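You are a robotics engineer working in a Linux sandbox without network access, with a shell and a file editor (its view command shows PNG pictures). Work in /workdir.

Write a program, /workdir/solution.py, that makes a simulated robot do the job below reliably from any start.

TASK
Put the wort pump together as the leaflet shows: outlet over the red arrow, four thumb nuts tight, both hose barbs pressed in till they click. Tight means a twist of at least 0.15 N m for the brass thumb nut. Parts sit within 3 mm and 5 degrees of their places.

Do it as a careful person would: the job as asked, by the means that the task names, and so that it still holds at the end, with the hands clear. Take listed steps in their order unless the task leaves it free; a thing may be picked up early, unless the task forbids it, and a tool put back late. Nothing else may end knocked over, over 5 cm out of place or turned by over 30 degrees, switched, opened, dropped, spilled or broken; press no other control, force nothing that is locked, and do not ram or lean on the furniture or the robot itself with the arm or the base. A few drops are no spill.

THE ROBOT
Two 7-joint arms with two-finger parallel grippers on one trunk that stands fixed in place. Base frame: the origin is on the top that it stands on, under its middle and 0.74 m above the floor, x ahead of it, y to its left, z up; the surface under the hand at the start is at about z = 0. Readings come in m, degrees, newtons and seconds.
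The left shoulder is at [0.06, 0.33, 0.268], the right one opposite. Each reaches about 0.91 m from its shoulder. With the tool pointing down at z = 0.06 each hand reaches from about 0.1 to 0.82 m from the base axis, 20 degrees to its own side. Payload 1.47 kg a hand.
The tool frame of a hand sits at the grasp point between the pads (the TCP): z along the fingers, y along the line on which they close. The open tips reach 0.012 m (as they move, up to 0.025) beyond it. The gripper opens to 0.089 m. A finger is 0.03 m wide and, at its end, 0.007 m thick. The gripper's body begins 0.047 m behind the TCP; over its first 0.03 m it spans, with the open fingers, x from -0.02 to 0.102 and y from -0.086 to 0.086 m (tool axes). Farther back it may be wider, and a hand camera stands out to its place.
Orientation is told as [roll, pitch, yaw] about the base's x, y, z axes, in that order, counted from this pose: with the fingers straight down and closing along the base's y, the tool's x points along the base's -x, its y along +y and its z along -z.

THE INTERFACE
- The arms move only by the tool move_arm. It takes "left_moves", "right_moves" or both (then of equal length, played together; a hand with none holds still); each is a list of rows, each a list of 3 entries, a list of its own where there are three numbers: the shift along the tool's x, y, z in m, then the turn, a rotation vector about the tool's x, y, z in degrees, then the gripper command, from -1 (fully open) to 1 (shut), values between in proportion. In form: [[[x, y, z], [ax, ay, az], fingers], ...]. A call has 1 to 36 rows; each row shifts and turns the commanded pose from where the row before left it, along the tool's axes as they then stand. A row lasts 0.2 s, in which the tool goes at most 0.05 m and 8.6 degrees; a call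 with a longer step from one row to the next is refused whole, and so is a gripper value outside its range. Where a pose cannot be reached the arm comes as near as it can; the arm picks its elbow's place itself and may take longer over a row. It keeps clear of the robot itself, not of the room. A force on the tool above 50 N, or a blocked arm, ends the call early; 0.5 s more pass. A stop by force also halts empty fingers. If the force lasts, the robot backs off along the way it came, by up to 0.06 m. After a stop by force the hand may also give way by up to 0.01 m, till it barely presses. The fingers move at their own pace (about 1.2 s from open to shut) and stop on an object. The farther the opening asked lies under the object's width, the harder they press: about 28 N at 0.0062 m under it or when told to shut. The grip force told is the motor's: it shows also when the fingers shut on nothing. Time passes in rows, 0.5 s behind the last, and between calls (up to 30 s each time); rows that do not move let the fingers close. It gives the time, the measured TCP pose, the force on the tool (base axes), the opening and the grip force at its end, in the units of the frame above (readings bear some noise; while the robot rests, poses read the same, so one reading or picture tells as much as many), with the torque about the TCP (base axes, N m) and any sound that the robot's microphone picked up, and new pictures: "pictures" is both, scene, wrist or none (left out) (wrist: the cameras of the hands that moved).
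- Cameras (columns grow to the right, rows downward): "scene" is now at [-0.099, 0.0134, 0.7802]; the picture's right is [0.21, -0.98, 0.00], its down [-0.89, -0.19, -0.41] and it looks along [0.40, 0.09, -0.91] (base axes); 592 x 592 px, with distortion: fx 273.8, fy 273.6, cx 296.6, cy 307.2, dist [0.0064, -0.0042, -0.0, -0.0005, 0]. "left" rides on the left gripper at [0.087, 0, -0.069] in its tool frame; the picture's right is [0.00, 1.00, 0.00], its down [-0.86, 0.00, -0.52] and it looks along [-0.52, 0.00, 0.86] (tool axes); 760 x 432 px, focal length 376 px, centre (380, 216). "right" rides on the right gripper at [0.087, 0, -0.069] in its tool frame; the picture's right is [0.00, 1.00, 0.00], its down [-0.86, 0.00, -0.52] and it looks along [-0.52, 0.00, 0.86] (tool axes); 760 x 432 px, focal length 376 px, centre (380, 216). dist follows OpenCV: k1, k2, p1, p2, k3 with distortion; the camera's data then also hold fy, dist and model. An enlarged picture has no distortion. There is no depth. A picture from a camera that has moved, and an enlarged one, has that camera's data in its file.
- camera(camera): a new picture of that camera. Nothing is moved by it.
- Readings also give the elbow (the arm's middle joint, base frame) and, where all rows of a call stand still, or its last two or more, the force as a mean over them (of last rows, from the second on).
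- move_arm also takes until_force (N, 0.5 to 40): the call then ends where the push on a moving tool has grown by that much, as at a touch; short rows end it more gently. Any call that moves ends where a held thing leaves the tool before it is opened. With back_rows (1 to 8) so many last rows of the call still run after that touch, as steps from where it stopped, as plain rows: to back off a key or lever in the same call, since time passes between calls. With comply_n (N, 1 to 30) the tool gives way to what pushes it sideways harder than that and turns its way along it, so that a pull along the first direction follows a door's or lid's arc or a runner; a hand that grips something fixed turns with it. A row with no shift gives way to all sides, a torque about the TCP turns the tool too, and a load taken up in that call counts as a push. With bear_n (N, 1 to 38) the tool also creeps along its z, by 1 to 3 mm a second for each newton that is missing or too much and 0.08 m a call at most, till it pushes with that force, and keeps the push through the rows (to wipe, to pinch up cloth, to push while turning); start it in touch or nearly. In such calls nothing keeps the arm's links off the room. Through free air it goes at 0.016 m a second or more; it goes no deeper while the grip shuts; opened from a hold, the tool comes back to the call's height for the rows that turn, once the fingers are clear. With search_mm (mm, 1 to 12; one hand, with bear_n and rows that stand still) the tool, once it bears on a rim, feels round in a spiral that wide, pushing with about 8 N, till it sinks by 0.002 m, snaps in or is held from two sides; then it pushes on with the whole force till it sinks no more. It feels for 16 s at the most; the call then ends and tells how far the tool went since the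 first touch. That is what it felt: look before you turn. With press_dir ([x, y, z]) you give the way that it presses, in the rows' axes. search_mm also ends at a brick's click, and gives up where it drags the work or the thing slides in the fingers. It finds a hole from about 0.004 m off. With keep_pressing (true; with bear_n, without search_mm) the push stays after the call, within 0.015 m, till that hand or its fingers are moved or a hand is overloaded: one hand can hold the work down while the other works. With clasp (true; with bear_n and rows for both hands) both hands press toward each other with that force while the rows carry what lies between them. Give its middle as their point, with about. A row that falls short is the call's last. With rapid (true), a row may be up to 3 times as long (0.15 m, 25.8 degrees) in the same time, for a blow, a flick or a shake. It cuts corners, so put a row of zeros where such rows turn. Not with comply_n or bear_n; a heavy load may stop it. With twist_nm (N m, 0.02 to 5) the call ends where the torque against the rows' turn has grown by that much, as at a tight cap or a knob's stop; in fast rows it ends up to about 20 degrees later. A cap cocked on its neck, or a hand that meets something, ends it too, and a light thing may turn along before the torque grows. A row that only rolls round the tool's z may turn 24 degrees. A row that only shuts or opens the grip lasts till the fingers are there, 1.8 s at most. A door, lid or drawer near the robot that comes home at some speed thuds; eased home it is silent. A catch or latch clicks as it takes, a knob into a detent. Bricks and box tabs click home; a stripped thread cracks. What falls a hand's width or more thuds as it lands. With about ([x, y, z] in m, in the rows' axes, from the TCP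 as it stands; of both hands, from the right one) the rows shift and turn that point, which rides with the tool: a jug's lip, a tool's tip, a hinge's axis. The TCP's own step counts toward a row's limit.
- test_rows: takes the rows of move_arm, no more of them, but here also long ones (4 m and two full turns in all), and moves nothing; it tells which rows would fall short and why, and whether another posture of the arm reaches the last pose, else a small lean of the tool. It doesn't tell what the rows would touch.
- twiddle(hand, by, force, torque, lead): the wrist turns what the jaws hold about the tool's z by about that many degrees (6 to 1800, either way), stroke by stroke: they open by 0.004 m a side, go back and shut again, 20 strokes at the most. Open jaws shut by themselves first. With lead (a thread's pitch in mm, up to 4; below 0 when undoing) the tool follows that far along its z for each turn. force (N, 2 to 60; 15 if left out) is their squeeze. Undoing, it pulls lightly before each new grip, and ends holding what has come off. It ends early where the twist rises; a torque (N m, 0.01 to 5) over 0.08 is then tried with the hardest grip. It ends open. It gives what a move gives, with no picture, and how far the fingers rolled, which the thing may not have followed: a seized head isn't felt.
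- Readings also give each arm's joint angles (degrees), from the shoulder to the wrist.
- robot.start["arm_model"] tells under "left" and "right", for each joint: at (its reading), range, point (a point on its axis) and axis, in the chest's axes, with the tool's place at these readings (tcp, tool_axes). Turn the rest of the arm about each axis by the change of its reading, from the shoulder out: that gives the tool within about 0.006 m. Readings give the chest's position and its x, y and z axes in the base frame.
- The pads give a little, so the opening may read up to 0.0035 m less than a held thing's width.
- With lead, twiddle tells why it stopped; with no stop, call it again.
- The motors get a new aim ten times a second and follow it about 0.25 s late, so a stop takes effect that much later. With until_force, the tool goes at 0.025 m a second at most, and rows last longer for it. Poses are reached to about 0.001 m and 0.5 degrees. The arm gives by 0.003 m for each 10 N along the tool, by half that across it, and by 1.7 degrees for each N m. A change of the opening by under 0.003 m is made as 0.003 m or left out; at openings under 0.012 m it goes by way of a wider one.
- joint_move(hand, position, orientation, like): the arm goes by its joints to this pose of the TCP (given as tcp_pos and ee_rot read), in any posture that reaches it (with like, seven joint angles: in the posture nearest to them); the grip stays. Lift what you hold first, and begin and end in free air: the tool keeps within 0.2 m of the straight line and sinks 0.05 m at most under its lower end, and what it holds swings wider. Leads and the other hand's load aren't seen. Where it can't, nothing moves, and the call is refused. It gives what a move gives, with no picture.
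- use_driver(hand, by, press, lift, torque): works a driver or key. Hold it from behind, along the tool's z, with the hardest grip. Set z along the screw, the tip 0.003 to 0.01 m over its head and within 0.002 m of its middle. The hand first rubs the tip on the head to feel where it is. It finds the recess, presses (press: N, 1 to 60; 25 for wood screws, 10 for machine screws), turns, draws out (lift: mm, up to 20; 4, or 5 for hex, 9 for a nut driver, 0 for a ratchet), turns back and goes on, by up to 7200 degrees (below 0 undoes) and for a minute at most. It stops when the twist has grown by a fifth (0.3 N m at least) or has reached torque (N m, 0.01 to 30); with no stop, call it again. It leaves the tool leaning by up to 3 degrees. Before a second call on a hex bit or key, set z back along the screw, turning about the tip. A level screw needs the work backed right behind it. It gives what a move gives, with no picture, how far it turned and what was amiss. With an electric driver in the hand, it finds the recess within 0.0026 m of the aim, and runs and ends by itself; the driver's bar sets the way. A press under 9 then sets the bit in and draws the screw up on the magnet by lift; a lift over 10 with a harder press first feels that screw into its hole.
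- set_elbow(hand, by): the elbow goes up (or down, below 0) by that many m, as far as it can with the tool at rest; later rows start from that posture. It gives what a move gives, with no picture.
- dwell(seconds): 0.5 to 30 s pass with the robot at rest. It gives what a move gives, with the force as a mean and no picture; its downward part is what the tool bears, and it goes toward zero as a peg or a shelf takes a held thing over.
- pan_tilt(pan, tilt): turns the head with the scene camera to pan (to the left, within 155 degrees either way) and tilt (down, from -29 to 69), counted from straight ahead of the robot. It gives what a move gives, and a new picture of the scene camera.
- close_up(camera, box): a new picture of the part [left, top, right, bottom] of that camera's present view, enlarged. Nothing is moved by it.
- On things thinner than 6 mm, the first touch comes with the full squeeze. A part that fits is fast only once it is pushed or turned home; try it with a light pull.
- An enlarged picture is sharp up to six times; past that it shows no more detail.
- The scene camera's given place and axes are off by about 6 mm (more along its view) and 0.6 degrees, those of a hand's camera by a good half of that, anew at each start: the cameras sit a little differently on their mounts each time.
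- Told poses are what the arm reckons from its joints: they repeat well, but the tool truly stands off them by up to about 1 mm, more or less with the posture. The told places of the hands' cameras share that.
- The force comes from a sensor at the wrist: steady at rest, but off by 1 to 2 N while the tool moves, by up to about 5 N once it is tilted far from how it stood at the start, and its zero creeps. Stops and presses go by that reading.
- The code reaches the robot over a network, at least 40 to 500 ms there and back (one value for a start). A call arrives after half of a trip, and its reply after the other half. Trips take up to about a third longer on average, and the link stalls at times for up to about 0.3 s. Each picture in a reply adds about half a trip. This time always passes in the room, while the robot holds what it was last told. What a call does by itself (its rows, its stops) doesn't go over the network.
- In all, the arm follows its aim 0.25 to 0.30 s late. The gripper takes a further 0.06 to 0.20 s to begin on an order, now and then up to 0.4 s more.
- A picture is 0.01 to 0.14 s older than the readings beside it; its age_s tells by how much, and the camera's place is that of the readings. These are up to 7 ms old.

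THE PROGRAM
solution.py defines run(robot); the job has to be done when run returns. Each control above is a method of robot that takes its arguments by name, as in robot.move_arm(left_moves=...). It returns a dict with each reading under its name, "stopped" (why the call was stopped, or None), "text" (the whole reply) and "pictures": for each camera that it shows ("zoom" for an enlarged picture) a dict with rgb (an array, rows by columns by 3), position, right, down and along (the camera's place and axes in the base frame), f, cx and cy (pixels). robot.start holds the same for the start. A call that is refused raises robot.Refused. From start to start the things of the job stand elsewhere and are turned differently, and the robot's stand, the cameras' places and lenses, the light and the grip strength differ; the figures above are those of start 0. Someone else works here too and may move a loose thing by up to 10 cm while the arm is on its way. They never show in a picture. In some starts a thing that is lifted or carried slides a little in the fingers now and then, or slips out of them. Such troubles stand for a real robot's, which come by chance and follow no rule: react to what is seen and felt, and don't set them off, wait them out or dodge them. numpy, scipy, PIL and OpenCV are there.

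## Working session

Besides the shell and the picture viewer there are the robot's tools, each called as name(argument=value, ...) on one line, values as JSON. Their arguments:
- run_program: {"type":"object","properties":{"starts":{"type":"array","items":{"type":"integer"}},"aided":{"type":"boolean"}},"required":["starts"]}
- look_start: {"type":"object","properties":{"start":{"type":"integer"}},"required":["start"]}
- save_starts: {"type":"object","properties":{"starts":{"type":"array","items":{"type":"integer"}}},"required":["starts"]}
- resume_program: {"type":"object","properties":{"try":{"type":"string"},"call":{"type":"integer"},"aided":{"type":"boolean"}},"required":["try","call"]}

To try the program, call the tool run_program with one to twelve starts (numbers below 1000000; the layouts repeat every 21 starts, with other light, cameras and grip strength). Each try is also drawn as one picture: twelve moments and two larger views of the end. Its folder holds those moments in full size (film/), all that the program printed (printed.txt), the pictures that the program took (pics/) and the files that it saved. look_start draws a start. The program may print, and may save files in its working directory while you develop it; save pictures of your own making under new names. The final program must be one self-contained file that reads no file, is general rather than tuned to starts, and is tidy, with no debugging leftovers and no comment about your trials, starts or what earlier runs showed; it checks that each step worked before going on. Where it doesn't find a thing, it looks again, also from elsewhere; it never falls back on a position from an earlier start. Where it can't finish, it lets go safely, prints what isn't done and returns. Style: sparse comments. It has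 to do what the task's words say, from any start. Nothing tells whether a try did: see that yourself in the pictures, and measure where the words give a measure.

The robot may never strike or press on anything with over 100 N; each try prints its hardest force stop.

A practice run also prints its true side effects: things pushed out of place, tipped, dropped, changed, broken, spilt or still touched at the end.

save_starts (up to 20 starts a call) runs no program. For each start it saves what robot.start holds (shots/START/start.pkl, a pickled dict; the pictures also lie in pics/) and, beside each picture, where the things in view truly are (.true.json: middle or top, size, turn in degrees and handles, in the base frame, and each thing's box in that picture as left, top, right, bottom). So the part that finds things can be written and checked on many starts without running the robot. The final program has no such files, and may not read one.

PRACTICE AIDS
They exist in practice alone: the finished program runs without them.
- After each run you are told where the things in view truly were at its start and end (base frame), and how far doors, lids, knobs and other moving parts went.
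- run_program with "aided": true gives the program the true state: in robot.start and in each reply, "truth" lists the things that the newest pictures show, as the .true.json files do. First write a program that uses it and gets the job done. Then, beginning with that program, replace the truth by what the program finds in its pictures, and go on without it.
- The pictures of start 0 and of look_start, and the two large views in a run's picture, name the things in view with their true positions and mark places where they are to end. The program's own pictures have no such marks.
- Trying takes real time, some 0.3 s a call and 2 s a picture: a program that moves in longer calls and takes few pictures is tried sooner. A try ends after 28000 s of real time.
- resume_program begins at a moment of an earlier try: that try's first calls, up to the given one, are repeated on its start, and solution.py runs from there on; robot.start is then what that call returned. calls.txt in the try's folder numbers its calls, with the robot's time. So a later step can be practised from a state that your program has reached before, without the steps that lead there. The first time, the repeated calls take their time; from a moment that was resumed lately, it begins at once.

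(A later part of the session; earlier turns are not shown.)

```bash
cd /workdir; cat src/50_rig.py
```

```text
# ---------------------------------------------------------------- the robot

SWIVELS = (0, -35, 35)
CARRY_STEP, CARRY_TURN = 0.025, 7.0


class Setback(Exception):
    """A step did not work; it may be tried again."""


class NoWay(Setback):
    """No route was found, and the arm has not moved."""


def grip_for(opening):
    return float(np.interp(opening, (0, 0.0079, 0.022, 0.0446, 0.067, FULL_OPEN), (1, 0.8, 0.5, 0, -0.5, -1)))


class Hand:
    def __init__(self, name, start):
        self.name = name
        self.arm = Arm(start["arm_model"][name], np.array(start["chest position"]))
        self.focal = start["pictures"][name]["f"]
        self.picture_size = np.array(start["pictures"][name]["rgb"].shape[1::-1])
        self.aim = None
        self.opening = FULL_OPEN
        self.mount = np.eye(4)
        self.calibrated = False
        self.load = None
        self.hold = None


class Rig:
    """Motion and cameras, with the obstacles that are known so far."""

    def __init__(self, robot):
        self.robot, self.state = robot, robot.start
        self.hands = [Hand(name, robot.start) for name in HANDS]
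        for hand in self.hands:
            hand.aim = self.pose(hand)
        self.room, self.parts, self.clutter = [], [], 0.15
        self.fallen, self.astray = set(), {}
        self.head_mount = np.eye(4)
        self.dead_ends, self.clicks = [], 0
        self.variety, self.daring, self.spare, self.random = 0.0, 0.0, 1.0, np.random.default_rng(0)

    def call(self, control, **arguments):
        reply = getattr(self.robot, control)(**arguments)
        if "left_tcp_pos" in reply:
            self.state = reply
            self.clicks += "snap" in reply["text"] or "click" in reply["text"]
        return reply

    def read(self, hand, what):
        return np.array(self.state[f"{hand.name}_{what}"], float)

    def pose(self, hand):
        R = Rotation.from_euler("xyz", self.read(hand, "ee_rot"), degrees=True).as_matrix()
        return frame(R @ FINGERS_DOWN, self.read(hand, "tcp_pos"))

    def joints(self, hand):
        return self.read(hand, "joint angles")

    def width(self, hand):
        return float(self.read(hand, "width"))

    def other(self, hand):
        return self.hands[hand is self.hands[0]]

    def solids(self, exact=None):
        """All obstacles, with a margin beside the loose parts except the one named exact. Daring cuts the room's."""
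        solids = [solid.at(np.eye(4), -self.daring) for solid in self.room] + CAMERA_MAST
        for part in self.parts:
            margin = 0.002 * (part.seat is None and part is not exact)
            solids += [solid.at(shifted(part.T, -margin * UP), margin)
                       for solid in part.shape.solids + BOARD_RESTS * (part.kind == "board")]
        return solids

    @contextmanager
    def without(self, part):
        parts, self.parts = self.parts, [other for other in self.parts if other is not part]
        try:
            yield
        finally:
            self.parts = parts

    def count(self, kind):
        return sum(part.kind == kind for part in self.parts)

    def miss(self, part):
        """Note that a part is not where it was, and has to be looked for near there."""
        self.parts = [other for other in self.parts if other is not part]
        if self.count(part.kind) < COUNTS[part.kind]:
            self.fallen.add(part.kind)
            self.astray[part.kind] = part.middle, self.count(part.kind) + 1

    def balls(self, hand):
        """The hand as it is now; the last ball stands for what it holds."""
        balls = hand_balls(max(self.width(hand), hand.opening))
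        if hand.load:
            shape = hand.load.shape
            middle = apply(hand.hold.T, shape.middle)
            balls = np.vstack([balls, [*middle, np.hypot(1.6 * shape.radius, shape.height / 2)]])
        return balls

    def body(self, hand, q=None):
        return arm_balls(hand.arm, self.joints(hand)[None] if q is None else q, self.balls(hand))

    # ---- moves

    def play(self, hand, rows, goal, **options):
        """Run rows that lead to the goal frame."""
        reply = self.call("move_arm", **{hand.name + "_moves": rows}, **options)
        now = self.pose(hand)
        lost = np.linalg.norm(now[:3, 3] - goal[:3, 3]) > 0.0025 or angle_between(now, goal) > 1.2
        hand.aim = now if reply["stopped"] or lost or "bear_n" in options else goal
        return reply

    def line(self, hand, goal=None, opening=None, step=0.035, **options):
        """Move the tool straight to the goal frame."""
        goal = hand.aim if goal is None else goal
        hand.opening = hand.opening if opening is None else min(opening, FULL_OPEN)
        shift = goal[:3, 3] - hand.aim[:3, 3]
        spin = Rotation.from_matrix(goal[:3, :3] @ hand.aim[:3, :3].T).as_rotvec()
        count = int(np.clip(np.ceil(max(np.linalg.norm(shift) / step, np.degrees(np.linalg.norm(spin)) / 7)), 1, 36))
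        rows, grip = [], grip_for(hand.opening)
        for i in range(count):
            R = Rotation.from_rotvec(spin * i / count).as_matrix() @ hand.aim[:3, :3]
            rows.append([(R.T @ shift / count).tolist(), np.degrees(R.T @ spin / count).tolist(), grip])
        return self.play(hand, rows, goal, **options)

    def glide(self, hand, goal, step, touch=0.0):
        """A move in which nothing should be touched, unless within that much of the goal."""
        stopped = self.line(hand, goal, step=step, until_force=7)["stopped"]
        self.check_load(hand)
        if np.linalg.norm(self.pose(hand)[:3, 3] - goal[:3, 3]) > (touch if stopped else 0.004):
            self.dead_ends.append(goal)
            raise Setback(f"the {hand.name} hand did not get where it should")

    def rise(self, hand):
        self.line(hand, shifted(hand.aim, 0.04 * UP), step=0.01)
        self.line(hand, shifted(hand.aim, 0.03 * UP))

    def holds(self, hand, width):
        return width - 0.0048 < self.width(hand) < width + 0.0018 and self.read(hand, "finger_force") > 8

    def check_load(self, hand):
        """Make sure that the hand still holds its part."""
        if hand.load and not self.holds(hand, hand.hold.width):
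            self.call("dwell", seconds=0.5)
            if not self.holds(hand, hand.hold.width):
                part, hand.load.T = hand.load, self.pose(hand) @ hand.hold.T
                hand.load = hand.hold = None
                self.miss(part)
                raise Setback(f"the {part.kind} has left the {hand.name} hand")

    def gaps(self, hand):
        """A function that gives for each posture the gaps around the arm, its height above the clutter, and a
        gap that shrinks as a load nears the bench's edge."""
        balls, solids, other = self.balls(hand), self.solids() + [TABLE], self.body(self.other(hand))
        shore = min(inland(self.bench, hand.aim[:3, 3]) - 0.03, 0.15) if hand.load else -np.inf

        def measure(q):
            centres, radii = self.body(hand, q)
            return np.c_[(*arm_gaps(hand.arm, q, balls, solids, other),
                          (centres[..., 2] - radii)[:, 6:].min(1) - self.clutter,
                          np.maximum(0.025 + 0.2 * (inland(self.bench, centres[:, -1]) - shore), 0.009))]

        return measure

    def swing(self, hand, q, splits=2):
        start = self.joints(hand)
        T = hand.arm.forward(q)[2][0]
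        angles = Rotation.from_matrix(T[:3, :3] @ FINGERS_DOWN).as_euler("xyz", degrees=True)
        try:
            reply = self.call("joint_move", hand=hand.name, position=T[:3, 3].tolist(),
                              orientation=angles.tolist(), like=q.tolist())
        except self.robot.Refused as why:
            if not splits:
                self.dead_ends.append(T)
                raise Setback(f"the {hand.name} arm refused a move: {why}")
            self.swing(hand, (start + q) / 2, splits - 1)
            return self.swing(hand, q, splits - 1)
        hand.aim = self.pose(hand) if reply["stopped"] else T
        self.check_load(hand)
        if reply["stopped"]:
            raise Setback(f"the {hand.name} arm stopped: {reply['stopped']}")

    def carry(self, hand, q):
        """Take a load gently along the way of a joint move, by rows, where the arm can keep to that way."""
        arm, start = hand.arm, self.joints(hand)
        shares = np.linspace(0, 1, 40)
        tools = arm.forward(start + shares[:, None] * (q - start))[2]
        along = np.cumsum([0] + [max(np.linalg.norm((B - A)[:3, 3]) / CARRY_STEP, angle_between(A, B) / CARRY_TURN)
                                 for A, B in zip(tools, tools[1:])])
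        shares = np.interp(np.linspace(0, along[-1], int(along[-1]) + 2), along, shares)[1:]
        planned = start + shares[:, None] * (q - start)
        tools, postures, rows = arm.forward(planned)[2], [start[None]], []
        for before, tool in zip([hand.aim, *tools], tools):
            posture, reached = arm.solve(tool[None], postures[-1])
            move = inverse(before) @ tool
            if not reached[0] or angle_between(before, tool) > 8.5:
                return
            postures.append(posture)
            rows.append([move[:3, 3].tolist(), Rotation.from_matrix(move[:3, :3]).as_rotvec(degrees=True).tolist(), 1])
        gaps = self.gaps(hand)
        if len(rows) <= 36 and (gaps(np.vstack(postures[1:])) > np.minimum(gaps(planned), 0.025) - 0.006).all():
            stopped = self.play(hand, rows, tools[-1])["stopped"]
            self.check_load(hand)
            if stopped:
                raise Setback(f"the {hand.name} arm stopped: {stopped}")

    def travel(self, hand, q, then=()):
        """Go to a posture by way of free air, with the other arm out of the way of it and of those after it."""
        postures = [*np.linspace(self.joints(hand), q, 6)[1:], *then]
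        try:
            self.make_way(hand, postures, 0.09)
        except NoWay:
            self.park(hand)
            postures = [*np.linspace(self.joints(hand), q, 6)[1:], *then]
            self.make_way(hand, postures, 0.09)
        route = self.route(hand, q, (0.025,))
        if route is None:
            with suppress(NoWay):
                self.make_way(hand, postures, 0.3)
        self.follow(hand, q, route)

    def route(self, hand, q, rooms):
        routes = (find_route(hand.arm, self.joints(hand), q, self.gaps(hand), room, self.random) for room in rooms)
        return next((route for route in routes if route), None)

    def follow(self, hand, q, route=None):
        if np.abs(q - self.joints(hand)).max() < 1:
            return
        route = route or self.route(hand, q, (0.025, 0.015, 0.008))
        if route is None:
            self.dead_ends.append(hand.arm.forward(q)[2][0])
            raise NoWay(f"no free way for the {hand.name} arm")
        for stop in route:
            start = self.joints(hand)
            change = np.abs(stop - start)
            pieces = change.max() // 50 if hand.load else change[:6].max() // 70
            for posture in np.linspace(start, stop, int(pieces) + 2)[1:]:
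                if hand.load:
                    self.carry(hand, posture)
                if not hand.load or np.abs(posture - self.joints(hand)).max() > 5 or self.off(hand, posture):
                    self.swing(hand, posture)

    def off(self, hand, q):
        tool = hand.arm.forward(q)[2][0]
        return np.linalg.norm((tool - hand.aim)[:3, 3]) > 0.002 or angle_between(tool, hand.aim) > 1

    def rests(self, hand):
        """Folded postures high above the bench, turned to various sides, that keep clear of the room."""
        q = np.array([(hand.arm.sense * turned, -45, 0, 115, 0, 110, 0) for turned in range(-120, 121, 15)], float)
        q[:, 6] = np.clip(self.joints(hand)[6], -120, 120)
        centres, radii = self.body(hand, q)
        return q[gap_to_solids(centres[:, 6:], radii[6:], self.room + CAMERA_MAST) > 0.035]

    def park(self, hand):
        rests = self.rests(hand)
        self.follow(hand, rests[np.argmin(np.abs(rests[:, 0]))])

    def park_both(self):
        try:
            for hand in self.hands:
                self.park(hand)
        except NoWay:
            for hand in self.hands[::-1]:
                self.park(hand)

    def make_way(self, hand, postures, room):
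        """Turn the idle arm away, if it leaves less than this room around these postures of the working one."""
        idle = self.other(hand)
        centres, radii = self.body(hand, np.array(postures))
        options = np.vstack([self.joints(idle), self.rests(idle)])
        bodies, other_radii = self.body(idle, options)
        gaps = np.array([gap_between(centres, radii, b[None, 5:], other_radii[5:]).min() for b in bodies])
        if gaps[0] > min(room, gaps.max() - 0.005):
            return
        present = gap_between(bodies, other_radii, *self.body(hand))
        merit = np.minimum(gaps, room + 0.03) - 1e-4 * np.abs(options[:, 0]) - (present < 0.02)
        self.follow(idle, options[1 + np.argmax(merit[1:])])

    def leeway(self, hand, q, balls, solids):
        """For each posture the room around the links, that around the hand, and the degrees left to the joints."""
        centres, radii = self.body(self.other(hand))
        column = centres[:, :5], radii[:5] + self.spare * np.array([0, 0, 0, 0.005, 0.025])
        slack = np.c_[q - hand.arm.low, hand.arm.high - q, q[:, 3] - 18].min(1)
        return (*(gaps.min(1) for gaps in arm_gaps(hand.arm, q, balls, solids, column)), slack)

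    def reach(self, hand, tools, balls, rise=0.0, back=0.0, exact=None):
        """For each tool frame, the merit of the best way to it, and the postures at that way's start and end.

        The way comes along the tool for the length back, and then straight down by rise."""
        tools, arm = np.asarray(tools), hand.arm
        merits, ways = np.full(len(tools), -np.inf), np.zeros((len(tools), 2, 7))
        solids = self.solids(exact) + [TABLE]
        above = frame(p=UP * rise) @ tools
        behind = above @ frame(p=(0, 0, -back))
        free = np.linalg.norm(tools[:, :2, 3] - arm.base[:2], axis=1) < 1.0
        for stage in (tools, above, (above + behind) / 2):
            free &= gap_to_solids(placed_balls(stage, balls), balls[:, 3], solids) > 0
        index, upper = arm.postures(behind[free], SWIVELS) if free.any() else ([], None)
        if not len(index):
            return merits, ways
        index = np.flatnonzero(free)[index]
        lower, reached = arm.solve(tools[index], upper)
        links, fingers, slack = np.min([self.leeway(hand, q, balls, solids) for q in (upper, lower)], 0)
        merit = (10 * np.minimum(links, 0.04) + 30 * np.minimum(fingers, 0.008) + 0.012 * np.minimum(slack, 20)
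                 - 0.002 * np.abs(upper[:, 2]) - 0.0006 * np.abs(upper - self.joints(hand)).max(1)
                 + self.variety * self.random.uniform(-1, 1, len(upper)))
        for end in self.dead_ends:
            merit -= [0.4 * any(np.linalg.norm((T - end)[:3, 3]) < 0.035 and angle_between(T, end) < 20
                                for T in (tools[k], behind[k])) for k in index]
        for k in np.flatnonzero(reached & (links > 0.006) & (fingers > -0.0003) & (slack > 4)):
            if merit[k] > merits[index[k]]:
                merits[index[k]], ways[index[k]] = merit[k], (upper[k], lower[k])
        return merits, ways

    # ---- cameras

    def blockers(self, hand=None):
        """What may stand between the bench and a hand's camera, or the head's."""
        things = self.room + CAMERA_MAST[:-1]
        for each in self.hands:
            centres, radii = self.body(each)
            count = 6 if each is hand else len(radii)
            things.append(Balls(centres[0, :count], radii[:count]))
        if hand:
            things += finger_solids(self.pose(hand), self.width(hand))
        return things

    def viewpoints(self, hand, target, distance, leans, points):
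        """Ways to aim a hand's camera at a target, the better the more of the points show: merits, postures, tools."""
        tools = np.array([frame(R, target - R @ (CAMERA_AT + distance * CAMERA_LOOK))
                          for lean in leans for R in (tool_axes(yaw, lean) for yaw in range(0, 360, 15))])
        merits, ways = self.reach(hand, tools, self.balls(hand) + (0, 0, 0, 0.012))
        if np.isfinite(merits).sum() < 8 and distance < 0.3:
            return self.viewpoints(hand, target, distance + 0.045, leans, points)
        blockers = self.room + CAMERA_MAST[:-1] + [solid for part in self.parts for solid in part.solids()]
        blockers += [Balls(centres[0, :5], radii[:5]) for centres, radii in map(self.body, self.hands)]
        shown = np.array([np.isfinite(merit) and 1 - hidden(blockers, apply(tool, CAMERA_AT), points).mean()
                          for merit, tool in zip(merits, tools)], float)
        good = shown > 0.5 * shown.max()
        return (merits + 2 * shown)[good], ways[good, 0], tools[good]

    def views_around(self, hand, target, span, viewpoints, count):
        """Enlarged pictures of a target from those of the viewpoints that lie far apart."""
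        merits, postures, tools = viewpoints
        sights = tools[:, :3, :3] @ CAMERA_LOOK
        apart = (np.array([[angle_between(A, B) for A in tools] for B in tools]) / 2
                 + np.degrees(np.arccos(np.clip(sights @ sights.T, -1, 1))))
        chosen, views = [int(np.argmax(merits))], []
        while len(chosen) < min(count, len(tools)):
            nearest = apart[chosen].min(0)
            chosen.append(int(np.argmax(np.where(nearest > 1, nearest + 100 * merits, -np.inf))))
        for k in sorted(chosen, key=lambda k: postures[k, 6]):
            with suppress(NoWay):
                self.travel(hand, postures[k])
                views.append(self.look(hand, target, span))
        if len(views) < max(len(chosen) - 1, 2):
            raise NoWay(f"the {hand.name} camera cannot get round to look")
        return views

    def look(self, hand, at=None, span=None):
        """A picture from a hand's camera, enlarged to show about span metres around a point if one is given."""
        if at is None:
            picture = self.call("camera", camera=hand.name)["pictures"][hand.name]
            return View(picture, hand.mount, self.blockers(hand))
        size, across = hand.picture_size, np.array([0, 1.0, 0])
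        camera = frame(np.c_[across, np.cross(CAMERA_LOOK, across), CAMERA_LOOK], CAMERA_AT)
        x, y, z = apply(inverse(self.pose(hand) @ camera @ hand.mount), at)
        z = max(z, 0.03)
        half = size / 2 / np.clip(size[1] * z / hand.focal / span, 1, 6)
        middle = np.clip(size / 2 + hand.focal * np.array([x, y]) / z, half, size - half)
        crop = [int(round(v)) for v in (*(middle - half), *(middle + half))]
        return View(self.call("close_up", camera=hand.name, box=crop)["pictures"]["zoom"], hand.mount,
                    self.blockers(hand))

    def look_from_head(self, whole, at, span):
        half = min(whole.size[0] / 2, span / 2 * whole.scale(at))
        middle = np.clip(whole.project(at), half, whole.size - half)
        crop = [int(round(v)) for v in (*(middle - half), *(middle + half))]
        return View(self.call("close_up", camera="scene", box=crop)["pictures"]["zoom"], self.head_mount,
                    self.blockers())

    def map_room(self, view, doubt):
        self.bench = find_bench(view)
        self.leaflet = find_leaflet(view, self.bench)
        depth, half = BENCH[0], BENCH[1] / 2
        wall = box((0, -3, -1), (1, 3, 2), 0.018 + doubt)
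        beside = [box((-depth, s * (half + 0.35) - 0.3, -1), (0, s * (half + 0.35) + 0.3, 0.24)) for s in (1, -1)]
        sheet = box((0, -LEAFLET_WIDTH / 2, -0.01), (0.1, LEAFLET_WIDTH / 2, LEAFLET_SLANT), 0.009 + doubt)
        self.room = [s.at(self.bench) for s in [wall] + beside] + [sheet.at(self.leaflet)]
```

```bash
cd /workdir; cat src/30_space.py; cat src/80_handle.py
```

```text
# ---------------------------------------------------------------- free space

BENCH = (0.85, 1.2)
LEAFLET_WIDTH, LEAFLET_SLANT, LEAFLET_LEAN = 0.42, 0.30, 25.0
TABLE = box((-3, -3, -1), (3, 3, 0))
SELF_BERTH, CAMERA_BERTH = 0.027, 0.006
CAMERA_MAST = [post(0.056, 0, 0.07, margin=0.004), box((-0.1, -0.03, 0.07), (0.07, 0.03, 0.112), 0.003),
               post(0.038, 0.07, 0.125, x=-0.092, margin=0.003),
               Solid(frame(turn((0, 1, 0), -13), (-0.085, 0, 0.45)), (0.034, 0.018, 0.37), margin=0.004),
               box((-0.2, -0.08, 0.72), (-0.05, 0.08, 0.9))]
BOARD_RESTS = [*(box((x - 0.004, -0.066, 0.028), (x + 0.004, 0.004, 0.036)) for x in (-0.022, -0.058)),
               *(post(r, 0.028, top, 0.07, y) for y in (0, -0.055) for r, top in ((0.007, 0.036), (0.004, 0.043)))]


def hand_balls(width, shut_to=None):
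    """Balls (x, y, z, radius) in the tool frame that fill the gripper and its camera."""
    h, tip = width / 2, tip_reach(shut_to or width)
    balls = [(0, 0, -0.14, 0.046), (0.093, 0, -0.086, 0.028), (0.06, 0, -0.105, 0.018), (-0.046, 0, -0.106, 0.022)]
    for s in (1, -1):
        balls += [(x, s * (h + 0.0035), tip - z, 0.004)
                  for x in (-0.011, -0.004, 0.004, 0.011) for z in (0.004, 0.012)]
        balls += [(x, s * (h + 0.008), tip - z, 0.009) for x in (-0.008, 0.008) for z in (0.026, 0.039)]
        balls += [(x, s * (h + 0.011), tip - 0.055, 0.013) for x in (-0.006, 0.006)]
        balls += [(0, s * (0.045 + 0.65 * h), -0.057, 0.018), (0, s * 0.026, -0.074, 0.035),
                  (0, s * 0.018, -0.11, 0.041), (-0.049, s * 0.008, -0.088, 0.015), (0, s * 0.045, -0.168, 0.013)]
    return np.array(balls)


def finger_solids(tool, width):
    h, tip = width / 2, tip_reach(width)
    solids = []
    for s in (1, -1):
        for thick, z0, z1 in ((0.008, tip - 0.02, tip), (0.019, tip - 0.07, tip - 0.016)):
            y0, y1 = sorted((s * (h + 0.001), s * (h + thick)))
            solids.append(box((-0.015, y0, z0), (0.015, y1, z1), 0.0008).at(tool))
    return solids


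def placed_balls(tools, balls):
    tools = np.asarray(tools)
    return np.einsum("nij,mj->nmi", tools[:, :3, :3], balls[:, :3]) + tools[:, None, :3, 3]


def link_balls(arm, q):
    """Centres (n, m, 3) and radii of balls along the links, the column and upper arm first; and the tool frames."""
    points, axes, tools = arm.forward(q)
    shoulder, upper, elbow, wrist, flange = (points[:, i] for i in (0, 2, 3, 4, 6))
    fore = wrist + axes[:, 4] * ((elbow - wrist) * axes[:, 4]).sum(1, keepdims=True)
    knuckle = flange - 0.097 * tools[:, :3, 2]
    bulge = 0.07 * arm.sense * axes[:, 1]
    balls = [(shoulder * (1, 1, k), r) for k, r in ((0.0, 0.064), (0.25, 0.054), (0.5, 0.054), (0.75, 0.054))]
    balls += [(shoulder, 0.058), (shoulder + bulge, 0.062)]
    balls += [(shoulder + (upper - shoulder) * k + bulge * b, 0.056) for k, b in ((0.3, 0.95), (0.5, 0.25), (0.75, 0))]
    balls += [(elbow + s * 0.045 * axes[:, 3], 0.056) for s in (1, -1)]
    balls += [(fore + (wrist - fore) * k, 0.05) for k in (0.05, 0.25, 0.45, 0.65, 0.83)]
    balls += [(wrist + s * 0.025 * axes[:, 5], 0.048) for s in (1, -1)]
    balls += [(knuckle, 0.048), ((knuckle + flange) / 2, 0.042)]
    return np.stack([b[0] for b in balls], 1), np.array([b[1] for b in balls]), tools


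def gap_to_solids(centres, radii, solids):
    """Least gap between each row of balls and any of the solids."""
    gap = np.full(len(centres), 0.2)
    flat = centres.reshape(-1, 3)
    floor = (centres[..., 2] - radii).min(0)
    for solid in solids:
        top = solid.T[2, 3] + np.abs(solid.T[2, :3]) @ solid.half + solid.margin
        near = floor < top + 0.06
        if len(flat) and near.any():
            gap = np.minimum(gap, (solid.distance(centres[:, near]) - radii[near]).min(1))
    return gap


def gap_between(centres, radii, others, other_radii):
    square = ((centres ** 2).sum(-1)[:, :, None] + (others ** 2).sum(-1)[:, None, :]
              - 2 * centres @ others.transpose(0, 2, 1))
    return (np.sqrt(np.maximum(square, 0)) - radii[:, None] - other_radii).min((1, 2))


def arm_balls(arm, q, balls):
    links, radii, tools = link_balls(arm, q)
    return np.hstack([links, placed_balls(tools, balls)]), np.r_[radii, balls[:, 3]]


def arm_gaps(arm, q, balls, solids, other):
    """For each posture the gaps of the links and those of the hand: to the solids, the other arm and its own arm."""
    links, radii, tools = link_balls(arm, q)
    hand = placed_balls(tools, balls)
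    link_gaps = [gap_to_solids(links[:, 4:], radii[4:], solids),
                 gap_between(links[:, 4:], radii[4:], *other) - SELF_BERTH / 2,
                 gap_between(links[:, -4:], radii[-4:], links[:, :7], radii[:7]) + 0.012]
    hand_gaps = [gap_to_solids(hand[:, some], balls[some, 3], solids) for some in (slice(-1), slice(-1, None))]
    for centres, sizes in (other, (links[:, :9], radii[:9])):
        berths = np.tile(SELF_BERTH * (np.arange(len(sizes)) > 0), (len(balls), 1))
        berths[balls[:, 0] > 0.05, 1:4] = CAMERA_BERTH
        hand_gaps.append(gap_between(hand, balls[:, 3], centres, sizes + berths))
    return np.transpose(link_gaps), np.transpose(hand_gaps)


def scattered_postures(arm, ends, rng):
    """Postures above the two ends, and folded ones between them."""
    tools = arm.forward(ends)[2]
    offsets = np.c_[rng.normal(0, 0.06, (60, 2)), rng.uniform(0.01, 0.22, 60)]
    goals = np.array([shifted(tools[i % 2], d) for i, d in enumerate(offsets)])
    near, reached = arm.solve(goals, ends[np.arange(60) % 2])
    free = ends[0] + rng.uniform(-0.2, 1.2, (260, 7)) * (ends[1] - ends[0])
    free[:, 0] += rng.normal(0, 25, 260)
    free[:, 1], free[:, 3] = rng.uniform(-60, 15, 260), rng.uniform(85, 150, 260)
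    free[:, 4] *= 0.5
    free[:, 5] = 180 - free[:, 1] - free[:, 3]
    return np.clip(np.vstack([near[reached], free]), arm.low + 3, arm.high - 3)


def linking_postures(arm, ends, allowed, rng):
    """A chain of small moves between the two ends, found by growing a tree from each; empty if they do not meet."""
    trees, shares = [[[end]] for end in ends], np.linspace(0, 1, 13)[1:, None]
    for side in np.arange(200) % 2:
        mine, other = trees[side], trees[1 - side]
        tips = np.array([path[-1] for path in mine])
        met = [other[k] for k in rng.integers(len(other) // 2, len(other), 16)]
        sources = [np.argmin(np.linalg.norm(tips - path[-1], axis=1)) for path in met]
        sources += list(rng.integers(len(mine), size=32))
        strays = tips[sources[16:]] + rng.normal(0, 25, (32, 7)) * (rng.random((32, 7)) < 0.35)
        moves = np.vstack([[path[-1] for path in met], np.clip(strays, arm.low + 3, arm.high - 3)]) - tips[sources]
        lengths = np.maximum(np.abs(moves).max(1) / 36, 1)
        q = tips[sources, None] + shares * (moves / lengths[:, None])[:, None]
        for k, steps in enumerate(np.cumprod(allowed(q.reshape(-1, 7)).reshape(-1, 12), 1).sum(1)):
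            if k < 16 and steps == 12 and lengths[k] == 1:
                return np.array(mine[sources[k]] + met[k])
            if steps > 2:
                mine.append(mine[sources[k]] + [q[k, steps - 1 if steps == 12 else steps - 2]])
    return np.zeros((0, 7))


def find_route(arm, start, goal, gaps, wanted, rng):
    """Postures that lead from start to goal by straight joint moves with room to spare, or None."""
    ends = np.array([start, goal], float)
    end_gaps = gaps(ends)

    def allowed(q):
        away = np.abs(q[:, None] - ends).max(2, keepdims=True)
        return (gaps(q) >= np.minimum(wanted, (np.minimum(end_gaps, wanted) - 0.004 + 0.0007 * away).min(1))).all(1)

    def passable(a, b):
        return allowed(np.linspace(a, b, max(3, int(np.abs(b - a).max() / 3) + 2))).all()

    def by_way_of(stops):
        nodes, checked = np.vstack([ends, stops]), set()
        heights = arm.forward(nodes)[2][:, 2, 3]
        length = (np.linalg.norm((nodes[:, None] - nodes) * (1, 1, 0.6, 1, 0.5, 0.5, 0.3), axis=2)
                  + 80 * np.abs(heights[:, None] + heights))
        for _ in range(400):
            total, before = dijkstra(length, indices=0, return_predecessors=True)
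            if not np.isfinite(total[1]):
                break
            path = [1]
            while path[0]:
                path.insert(0, before[path[0]])
            for a, b in zip(path, path[1:]):
                if (a, b) not in checked and not passable(nodes[a], nodes[b]):
                    length[a, b] = length[b, a] = np.inf
                    break
                checked.add((a, b))
            else:
                return list(nodes[path[1:]])
        return None

    if passable(*ends):
        return [ends[1]]
    stops = scattered_postures(arm, ends, rng)
    return (by_way_of(stops[(gaps(stops) > np.minimum(wanted, end_gaps.min(0) + 0.01)).all(1)][:140])
            or by_way_of(linking_postures(arm, ends, allowed, rng)))


# ---------------------------------------------------------------- taking and placing

def nearest_turn(kind, place, hold, tool):
    """The tool frame nearest to this one that puts the held part in its place."""
    now = inverse(place) @ tool @ hold.T
    yaw = np.degrees(np.arctan2(now[1, 0] - now[0, 1], now[0, 0] + now[1, 1]))
    symmetry = SHAPES[kind].symmetry
    yaw = symmetry * round(yaw / symmetry) if symmetry else yaw
    return place @ frame(yawed(yaw)) @ inverse(hold.T)


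def likeliest_shift(shift, ray, radius):
    """One picture tells depth poorly: put a seen shift, along its line of sight, where it is likeliest."""
    depth = shift @ ray
    across = shift - depth * ray
    slid = np.linalg.norm(across) > (0.0013 if across[2] < 0 else 0.0026)
    weights = np.array([1, 1, 0.04 if slid else 1]) / 0.0007 ** 2
    trust = (radius / 2e-5) ** 2
    depth = (trust * depth - weights @ (across * ray)) / (trust + weights @ ray ** 2)
    return (across + depth * ray) * (1 if slid else 0.6)


class Handler(Planner):
    def measure(self, hand, part):
        """Find a loose part closely, in an enlarged picture."""
        shape = part.shape
        view = self.look(hand, part.middle, 1.3 * shape.size + 0.016).behind(self.around(part))
        T = align(view, shape, part.T, 0.008)[1]
        if shape.symmetry == 360:
            mask = colour_masks(view)[LOOKS[part.kind][0]][0]
            trials = [align(view, shape, T @ frame(yawed(yaw)), 0.003) for yaw in range(0, 360, 90)]
            T = max(trials, key=lambda trial: trial[0] * overlap(view, Part(part.kind, trial[1]), mask) ** 2)[1]
        share, T = fit(view, shape, T, yaw_spread(shape, T), reach=0.002)
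        dbg("measure", part.kind, round(share, 2), T[:3, 3].round(4), round(heading(T[:3, 0]), 1))
        keep(view, shape, T, "measure")
        if share < 0.35:
            part.score, part.doubtful = 0.5 * part.score, True
            raise Setback(f"the {part.kind} does not look as it should")
        part.T, part.located = T, True

    def take(self, part, way):
        hand, hold, kind, middle = way.hand, way.hold, part.kind, part.middle
        self.travel(hand, way.postures[0], way.postures[1:])
        self.note(self.look(hand), hand)
        if part not in self.parts or part.kind != kind or np.linalg.norm(part.middle - middle) > 0.03:
            raise Setback(f"the {kind} is no longer there")
        self.line(hand, opening=hold.width + PICK_PLAY)
        self.measure(hand, part)
        ways = [w for w in self.ways_to_take(hand, part, hold) if angle_between(w.tool, way.tool) < 20]
        if not ways:
            raise Setback(f"the {part.kind} lies otherwise than it seemed")
        tool = min(ways, key=lambda w: angle_between(w.tool, way.tool)).tool
        above = shifted(tool, self.lift_for(part, hold) * UP)
        self.line(hand, above @ frame(p=(0, 0, -0.6 * PICK_BACK)))
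        part.doubtful = True
        try:
            self.glide(hand, above, 0.005)
            self.glide(hand, shifted(tool, -0.0008 * UP * (part.kind == "washer")), 0.004, touch=0.002)
            self.grip(hand, part, hold)
            stopped = self.line(hand, above, step=0.006, until_force=14)["stopped"]
            self.check_load(hand)
            if stopped and "force" in stopped:
                hand.load = hand.hold = None
                self.parts.append(part)
                raise Setback(f"the {part.kind} does not come free")
        finally:
            if not hand.load:
                self.line(hand, opening=hold.width + PICK_PLAY)
                self.line(hand, above, step=0.008)
            self.line(hand, above @ frame(p=(0, 0, -PICK_BACK)), step=0.015)
        self.check_load(hand)

    def nudge(self, part, way, push):
        """Push a part out of a corner with the shut fingers."""
        hand = way.hand
        self.line(hand, opening=0)
        self.travel(hand, way.postures[0], way.postures[1:])
        part.doubtful = True
        self.fallen.add(part.kind)
        try:
            self.glide(hand, shifted(way.tool, NUDGE_RISE * UP), 0.005)
            self.glide(hand, way.tool, 0.004, touch=0.004)
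            self.line(hand, shifted(way.tool, push), step=0.004, until_force=5)
            part.T = shifted(part.T, 0.8 * (hand.aim - way.tool)[:3, 3])
        finally:
            self.line(hand, shifted(hand.aim, NUDGE_RISE * UP) @ frame(p=(0, 0, -PICK_BACK)), step=0.015)
            self.line(hand, opening=NUT_OPEN)

    def grip(self, hand, part, hold):
        self.line(hand, opening=0)
        if not self.holds(hand, hold.width):
            self.dead_ends.append(hand.aim)
            raise Setback(f"the jaws did not close on the {part.kind}")
        self.parts.remove(part)
        middle = part.shape.middle
        offset = (apply(inverse(self.pose(hand)), part.middle) - apply(hold.T, middle)) * (1, 0, 1)
        hand.load, hand.hold = part, Hold(shifted(hold.T, offset), hold.width)

    def measure_load(self, hand):
        """Find how the part sits in the jaws, and tell whether it has moved there."""
        shape, tool, middle = hand.load.shape, self.pose(hand), hand.load.shape.middle
        T, axes = tool @ hand.hold.T, tool[:3, :3]
        view = self.look(hand, apply(T, middle), 1.25 * shape.size + 0.014)
        starts = [align(view, shape, nudged(T, np.array([0, 0, 0, 0, tilt, 0]), axes, middle), 0.009, tool[:3, 0])
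                  for tilt in (0, 5, -5, 10, -10, 16, -16, 23, -23)]
        spin = 1.5 * bool(shape.symmetry)
        level_share, straight = fit(view, shape, starts[0][1], (0.002, 0.0005, 0.002, 0, 0, spin), axes, 0.002)
        share, tilted = fit(view, shape, max(starts, key=lambda start: start[0])[1],
                            (0.002, 0.0005, 0.002, 0.4, 2.5, spin), axes, 0.002)
        seen = straight if level_share > 0.8 * share else tilted
        shift = apply(seen, middle) - apply(T, middle)
        likeliest = likeliest_shift(shift, unit(apply(seen, middle) - view.eye), shape.radius)
        dbg("in hand", hand.load.kind, round(level_share, 2), round(share, 2), "shift", (axes.T @ shift * 1000).round(1), (axes.T @ likeliest * 1000).round(1), "turn", *[(axes.T @ Rotation.from_matrix(X[:3, :3] @ T[:3, :3].T).as_rotvec(degrees=True)).round(1) for X in (seen, tilted)])
        keep(view, shape, seen, "load")
        if max(level_share, share) < 0.3:
            self.line(hand)
            self.check_load(hand)
            hand.hold.failures += 1
            raise Setback(f"the {hand.load.kind} does not show in the jaws as it should")
        hand.hold.T = inverse(tool) @ shifted(seen, likeliest - shift)
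        return np.linalg.norm(likeliest) > 0.002 or angle_between(seen, T) > 3

    def load_solids(self, hand, margin):
        return Part(hand.load.kind, self.pose(hand) @ hand.hold.T).solids(margin) if hand.load else []

    def pump_in_view(self, hand):
        towards = apply(inverse(self.pose(hand)) @ self.motor.T, (0, 0, 0.11)) - CAMERA_AT
        return unit(towards) @ CAMERA_LOOK > np.cos(np.radians(24))

    def pump_shows(self, hand, tool):
        """The share of the pump's edges that would show past the load from this tool frame."""
        eye = apply(tool, CAMERA_AT)
        points = apply(self.motor.T, Stack(self.fitted).edges(apply(inverse(self.motor.T), eye))[0])
        ahead = unit(points - eye) @ tool[:3, :3] @ CAMERA_LOOK > np.cos(np.radians(31))
        blockers = finger_solids(tool, hand.hold.width) + Part(hand.load.kind, tool @ hand.hold.T).solids(0.002)
        return (ahead & ~hidden(blockers, eye, points)).mean()

    def peek(self, hand):
        """Find the pump from a little way off, and come back."""
        home = self.joints(hand)
        tools = [shifted(hand.aim, yawed(yaw) @ (far, 0, 0.03)) for yaw in range(0, 360, 30) for far in (0.06, 0.11)]
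        merits, postures = self.reach(hand, tools, self.balls(hand))
        shares = np.array([self.pump_shows(hand, tool) for tool in tools])
        merits = np.where(shares > 0.2, merits + 4 * shares, -np.inf)
        if np.isfinite(merits.max()):
            self.travel(hand, postures[np.argmax(merits), 0])
            self.sight_pump(hand)
            self.travel(hand, home)

    def sight_pump(self, hand):
        """Find the pump closely, as this hand reckons places in its present posture."""
        view = self.look(hand, apply(self.motor.T, (0, 0, 0.1)), 0.15).behind(self.load_solids(hand, 0.002))
        self.move_motor(self.match_pump(view, self.doubt))
        self.doubt = 0.012

    def let_go(self, hand, place):
        """Open the jaws a little and rise clear of the part."""
        part, width, hand.load, hand.hold = Part(hand.load.kind, place, 1.0), hand.hold.width, None, None
        self.line(hand, opening=width + SEAT_PLAY)
        self.rise(hand)
        return part

    def set_down(self, hand, places):
        """Put the held part on the first of these places that the hand can get to."""
        for place in places:
            for way in self.ways_to_put(hand, hand.load.kind, hand.hold, place, 0.0, 0.008)[:1]:
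                self.travel(hand, way.postures[0], way.postures[1:])
                self.line(hand, shifted(way.tool, 0.025 * UP), step=0.02)
                self.line(hand, shifted(way.tool, -0.0005 * UP), step=0.0025, until_force=4)
                self.check_load(hand)
                part = self.let_go(hand, place)
                part.doubtful = way.drop > 0.003 or part.tilt > 20 and not lies_flat(part)
                self.fallen.add(part.kind)
                return self.parts.append(part)
        raise Setback(f"no way to set the {hand.load.kind} down")

    def put_aside(self, hand):
        part = hand.load
        self.set_down(hand, [T for as_it_lay in (False, True) for spot in self.free_spots(part)
                             for T in self.layovers(part, spot, as_it_lay)])
```

```bash
cd /workdir/runs/039_start196; ls pics | grep -v json | awk '{printf "%s ", $1}' | fold -w 250 | tail -8; cat pics/$(ls pics | grep json | tail -25 | head -1)
```

```text
g 035_right.png 038_zoom.png 050_zoom.png 051_zoom.png 062_zoom.png 065_right.png 067_zoom.png 079_zoom.png 080_zoom.png 087_zoom.png 092_right.png 094_zoom.png 106_zoom.png 107_zoom.png 108_zoom.png 115_zoom.png 119_zoom.png 121_zoom.png 123_zoom.pn
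g 126_zoom.png 128_left.png 131_zoom.png 142_zoom.png 143_zoom.png 144_zoom.png 151_zoom.png 156_left.png 158_zoom.png 169_zoom.png 170_zoom.png 171_zoom.png 178_zoom.png 180_left.png 182_zoom.png 193_zoom.png 194_zoom.png 201_zoom.png 206_right.png 
208_zoom.png 219_zoom.png 220_zoom.png 230_zoom.png 234_right.png 236_zoom.png 246_zoom.png 247_zoom.png 254_zoom.png 257_left.png 259_zoom.png 273_zoom.png 274_zoom.png 283_zoom.png 288_right.png 290_zoom.png 307_zoom.png 308_zoom.png 316_zoom.png 3
17_zoom.png 318_zoom.png 321_left.png 323_zoom.png 335_zoom.png 336_zoom.png 343_zoom.png 346_left.png 348_zoom.png 359_zoom.png 360_zoom.png 369_zoom.png 372_zoom.png 412_left.png 415_zoom.png 425_zoom.png 426_zoom.png 434_zoom.png 438_zoom.png 478_
right.png 480_zoom.png 489_zoom.png 494_zoom.png 499_zoom.png 501_right.png 506_scene.png 507_zoom.png 508_zoom.png 509_zoom.png 510_zoom.png 511_zoom.png 512_zoom.png 513_zoom.png 514_zoom.png 516_zoom.png 520_zoom.png 523_zoom.png 526_zoom.png 529_
zoom.png 531_zoom.png 534_zoom.png 536_zoom.png 538_zoom.png 552_right.png 555_zoom.png 564_zoom.png 565_zoom.png 573_zoom.png 578_zoom.png 615_right.png 617_right.png 619_right.png 627_left.png 630_left.png 638_left.png 642_zoom.png 645_zoom.png 648
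_zoom.png 651_zoom.png 653_zoom.png 657_zoom.png 667_left.png 677_right.png 698_zoom.png 701_zoom.png 705_zoom.png 709_right.png 711_zoom.png 728_zoom.png 731_zoom.png 739_zoom.png 742_zoom.png 779_left.png 781_zoom.png 804_left.png 806_zoom.png 820_
zoom.png 821_zoom.png 829_zoom.png 832_zoom.png 848_left.png 850_zoom.png 865_zoom.png 868_zoom.png 879_zoom.png 882_zoom.png {"position": [0.3451, -0.223, 0.2954], "right": [-0.2564, -0.9666, -0.0037], "down": [-0.9139, 0.2436, -0.3246], "along": [0.3147, -0.0799, -0.9459], "f": 376.2, "cx": 380.0, "cy": 216.0, "age_s": 0.028}
```

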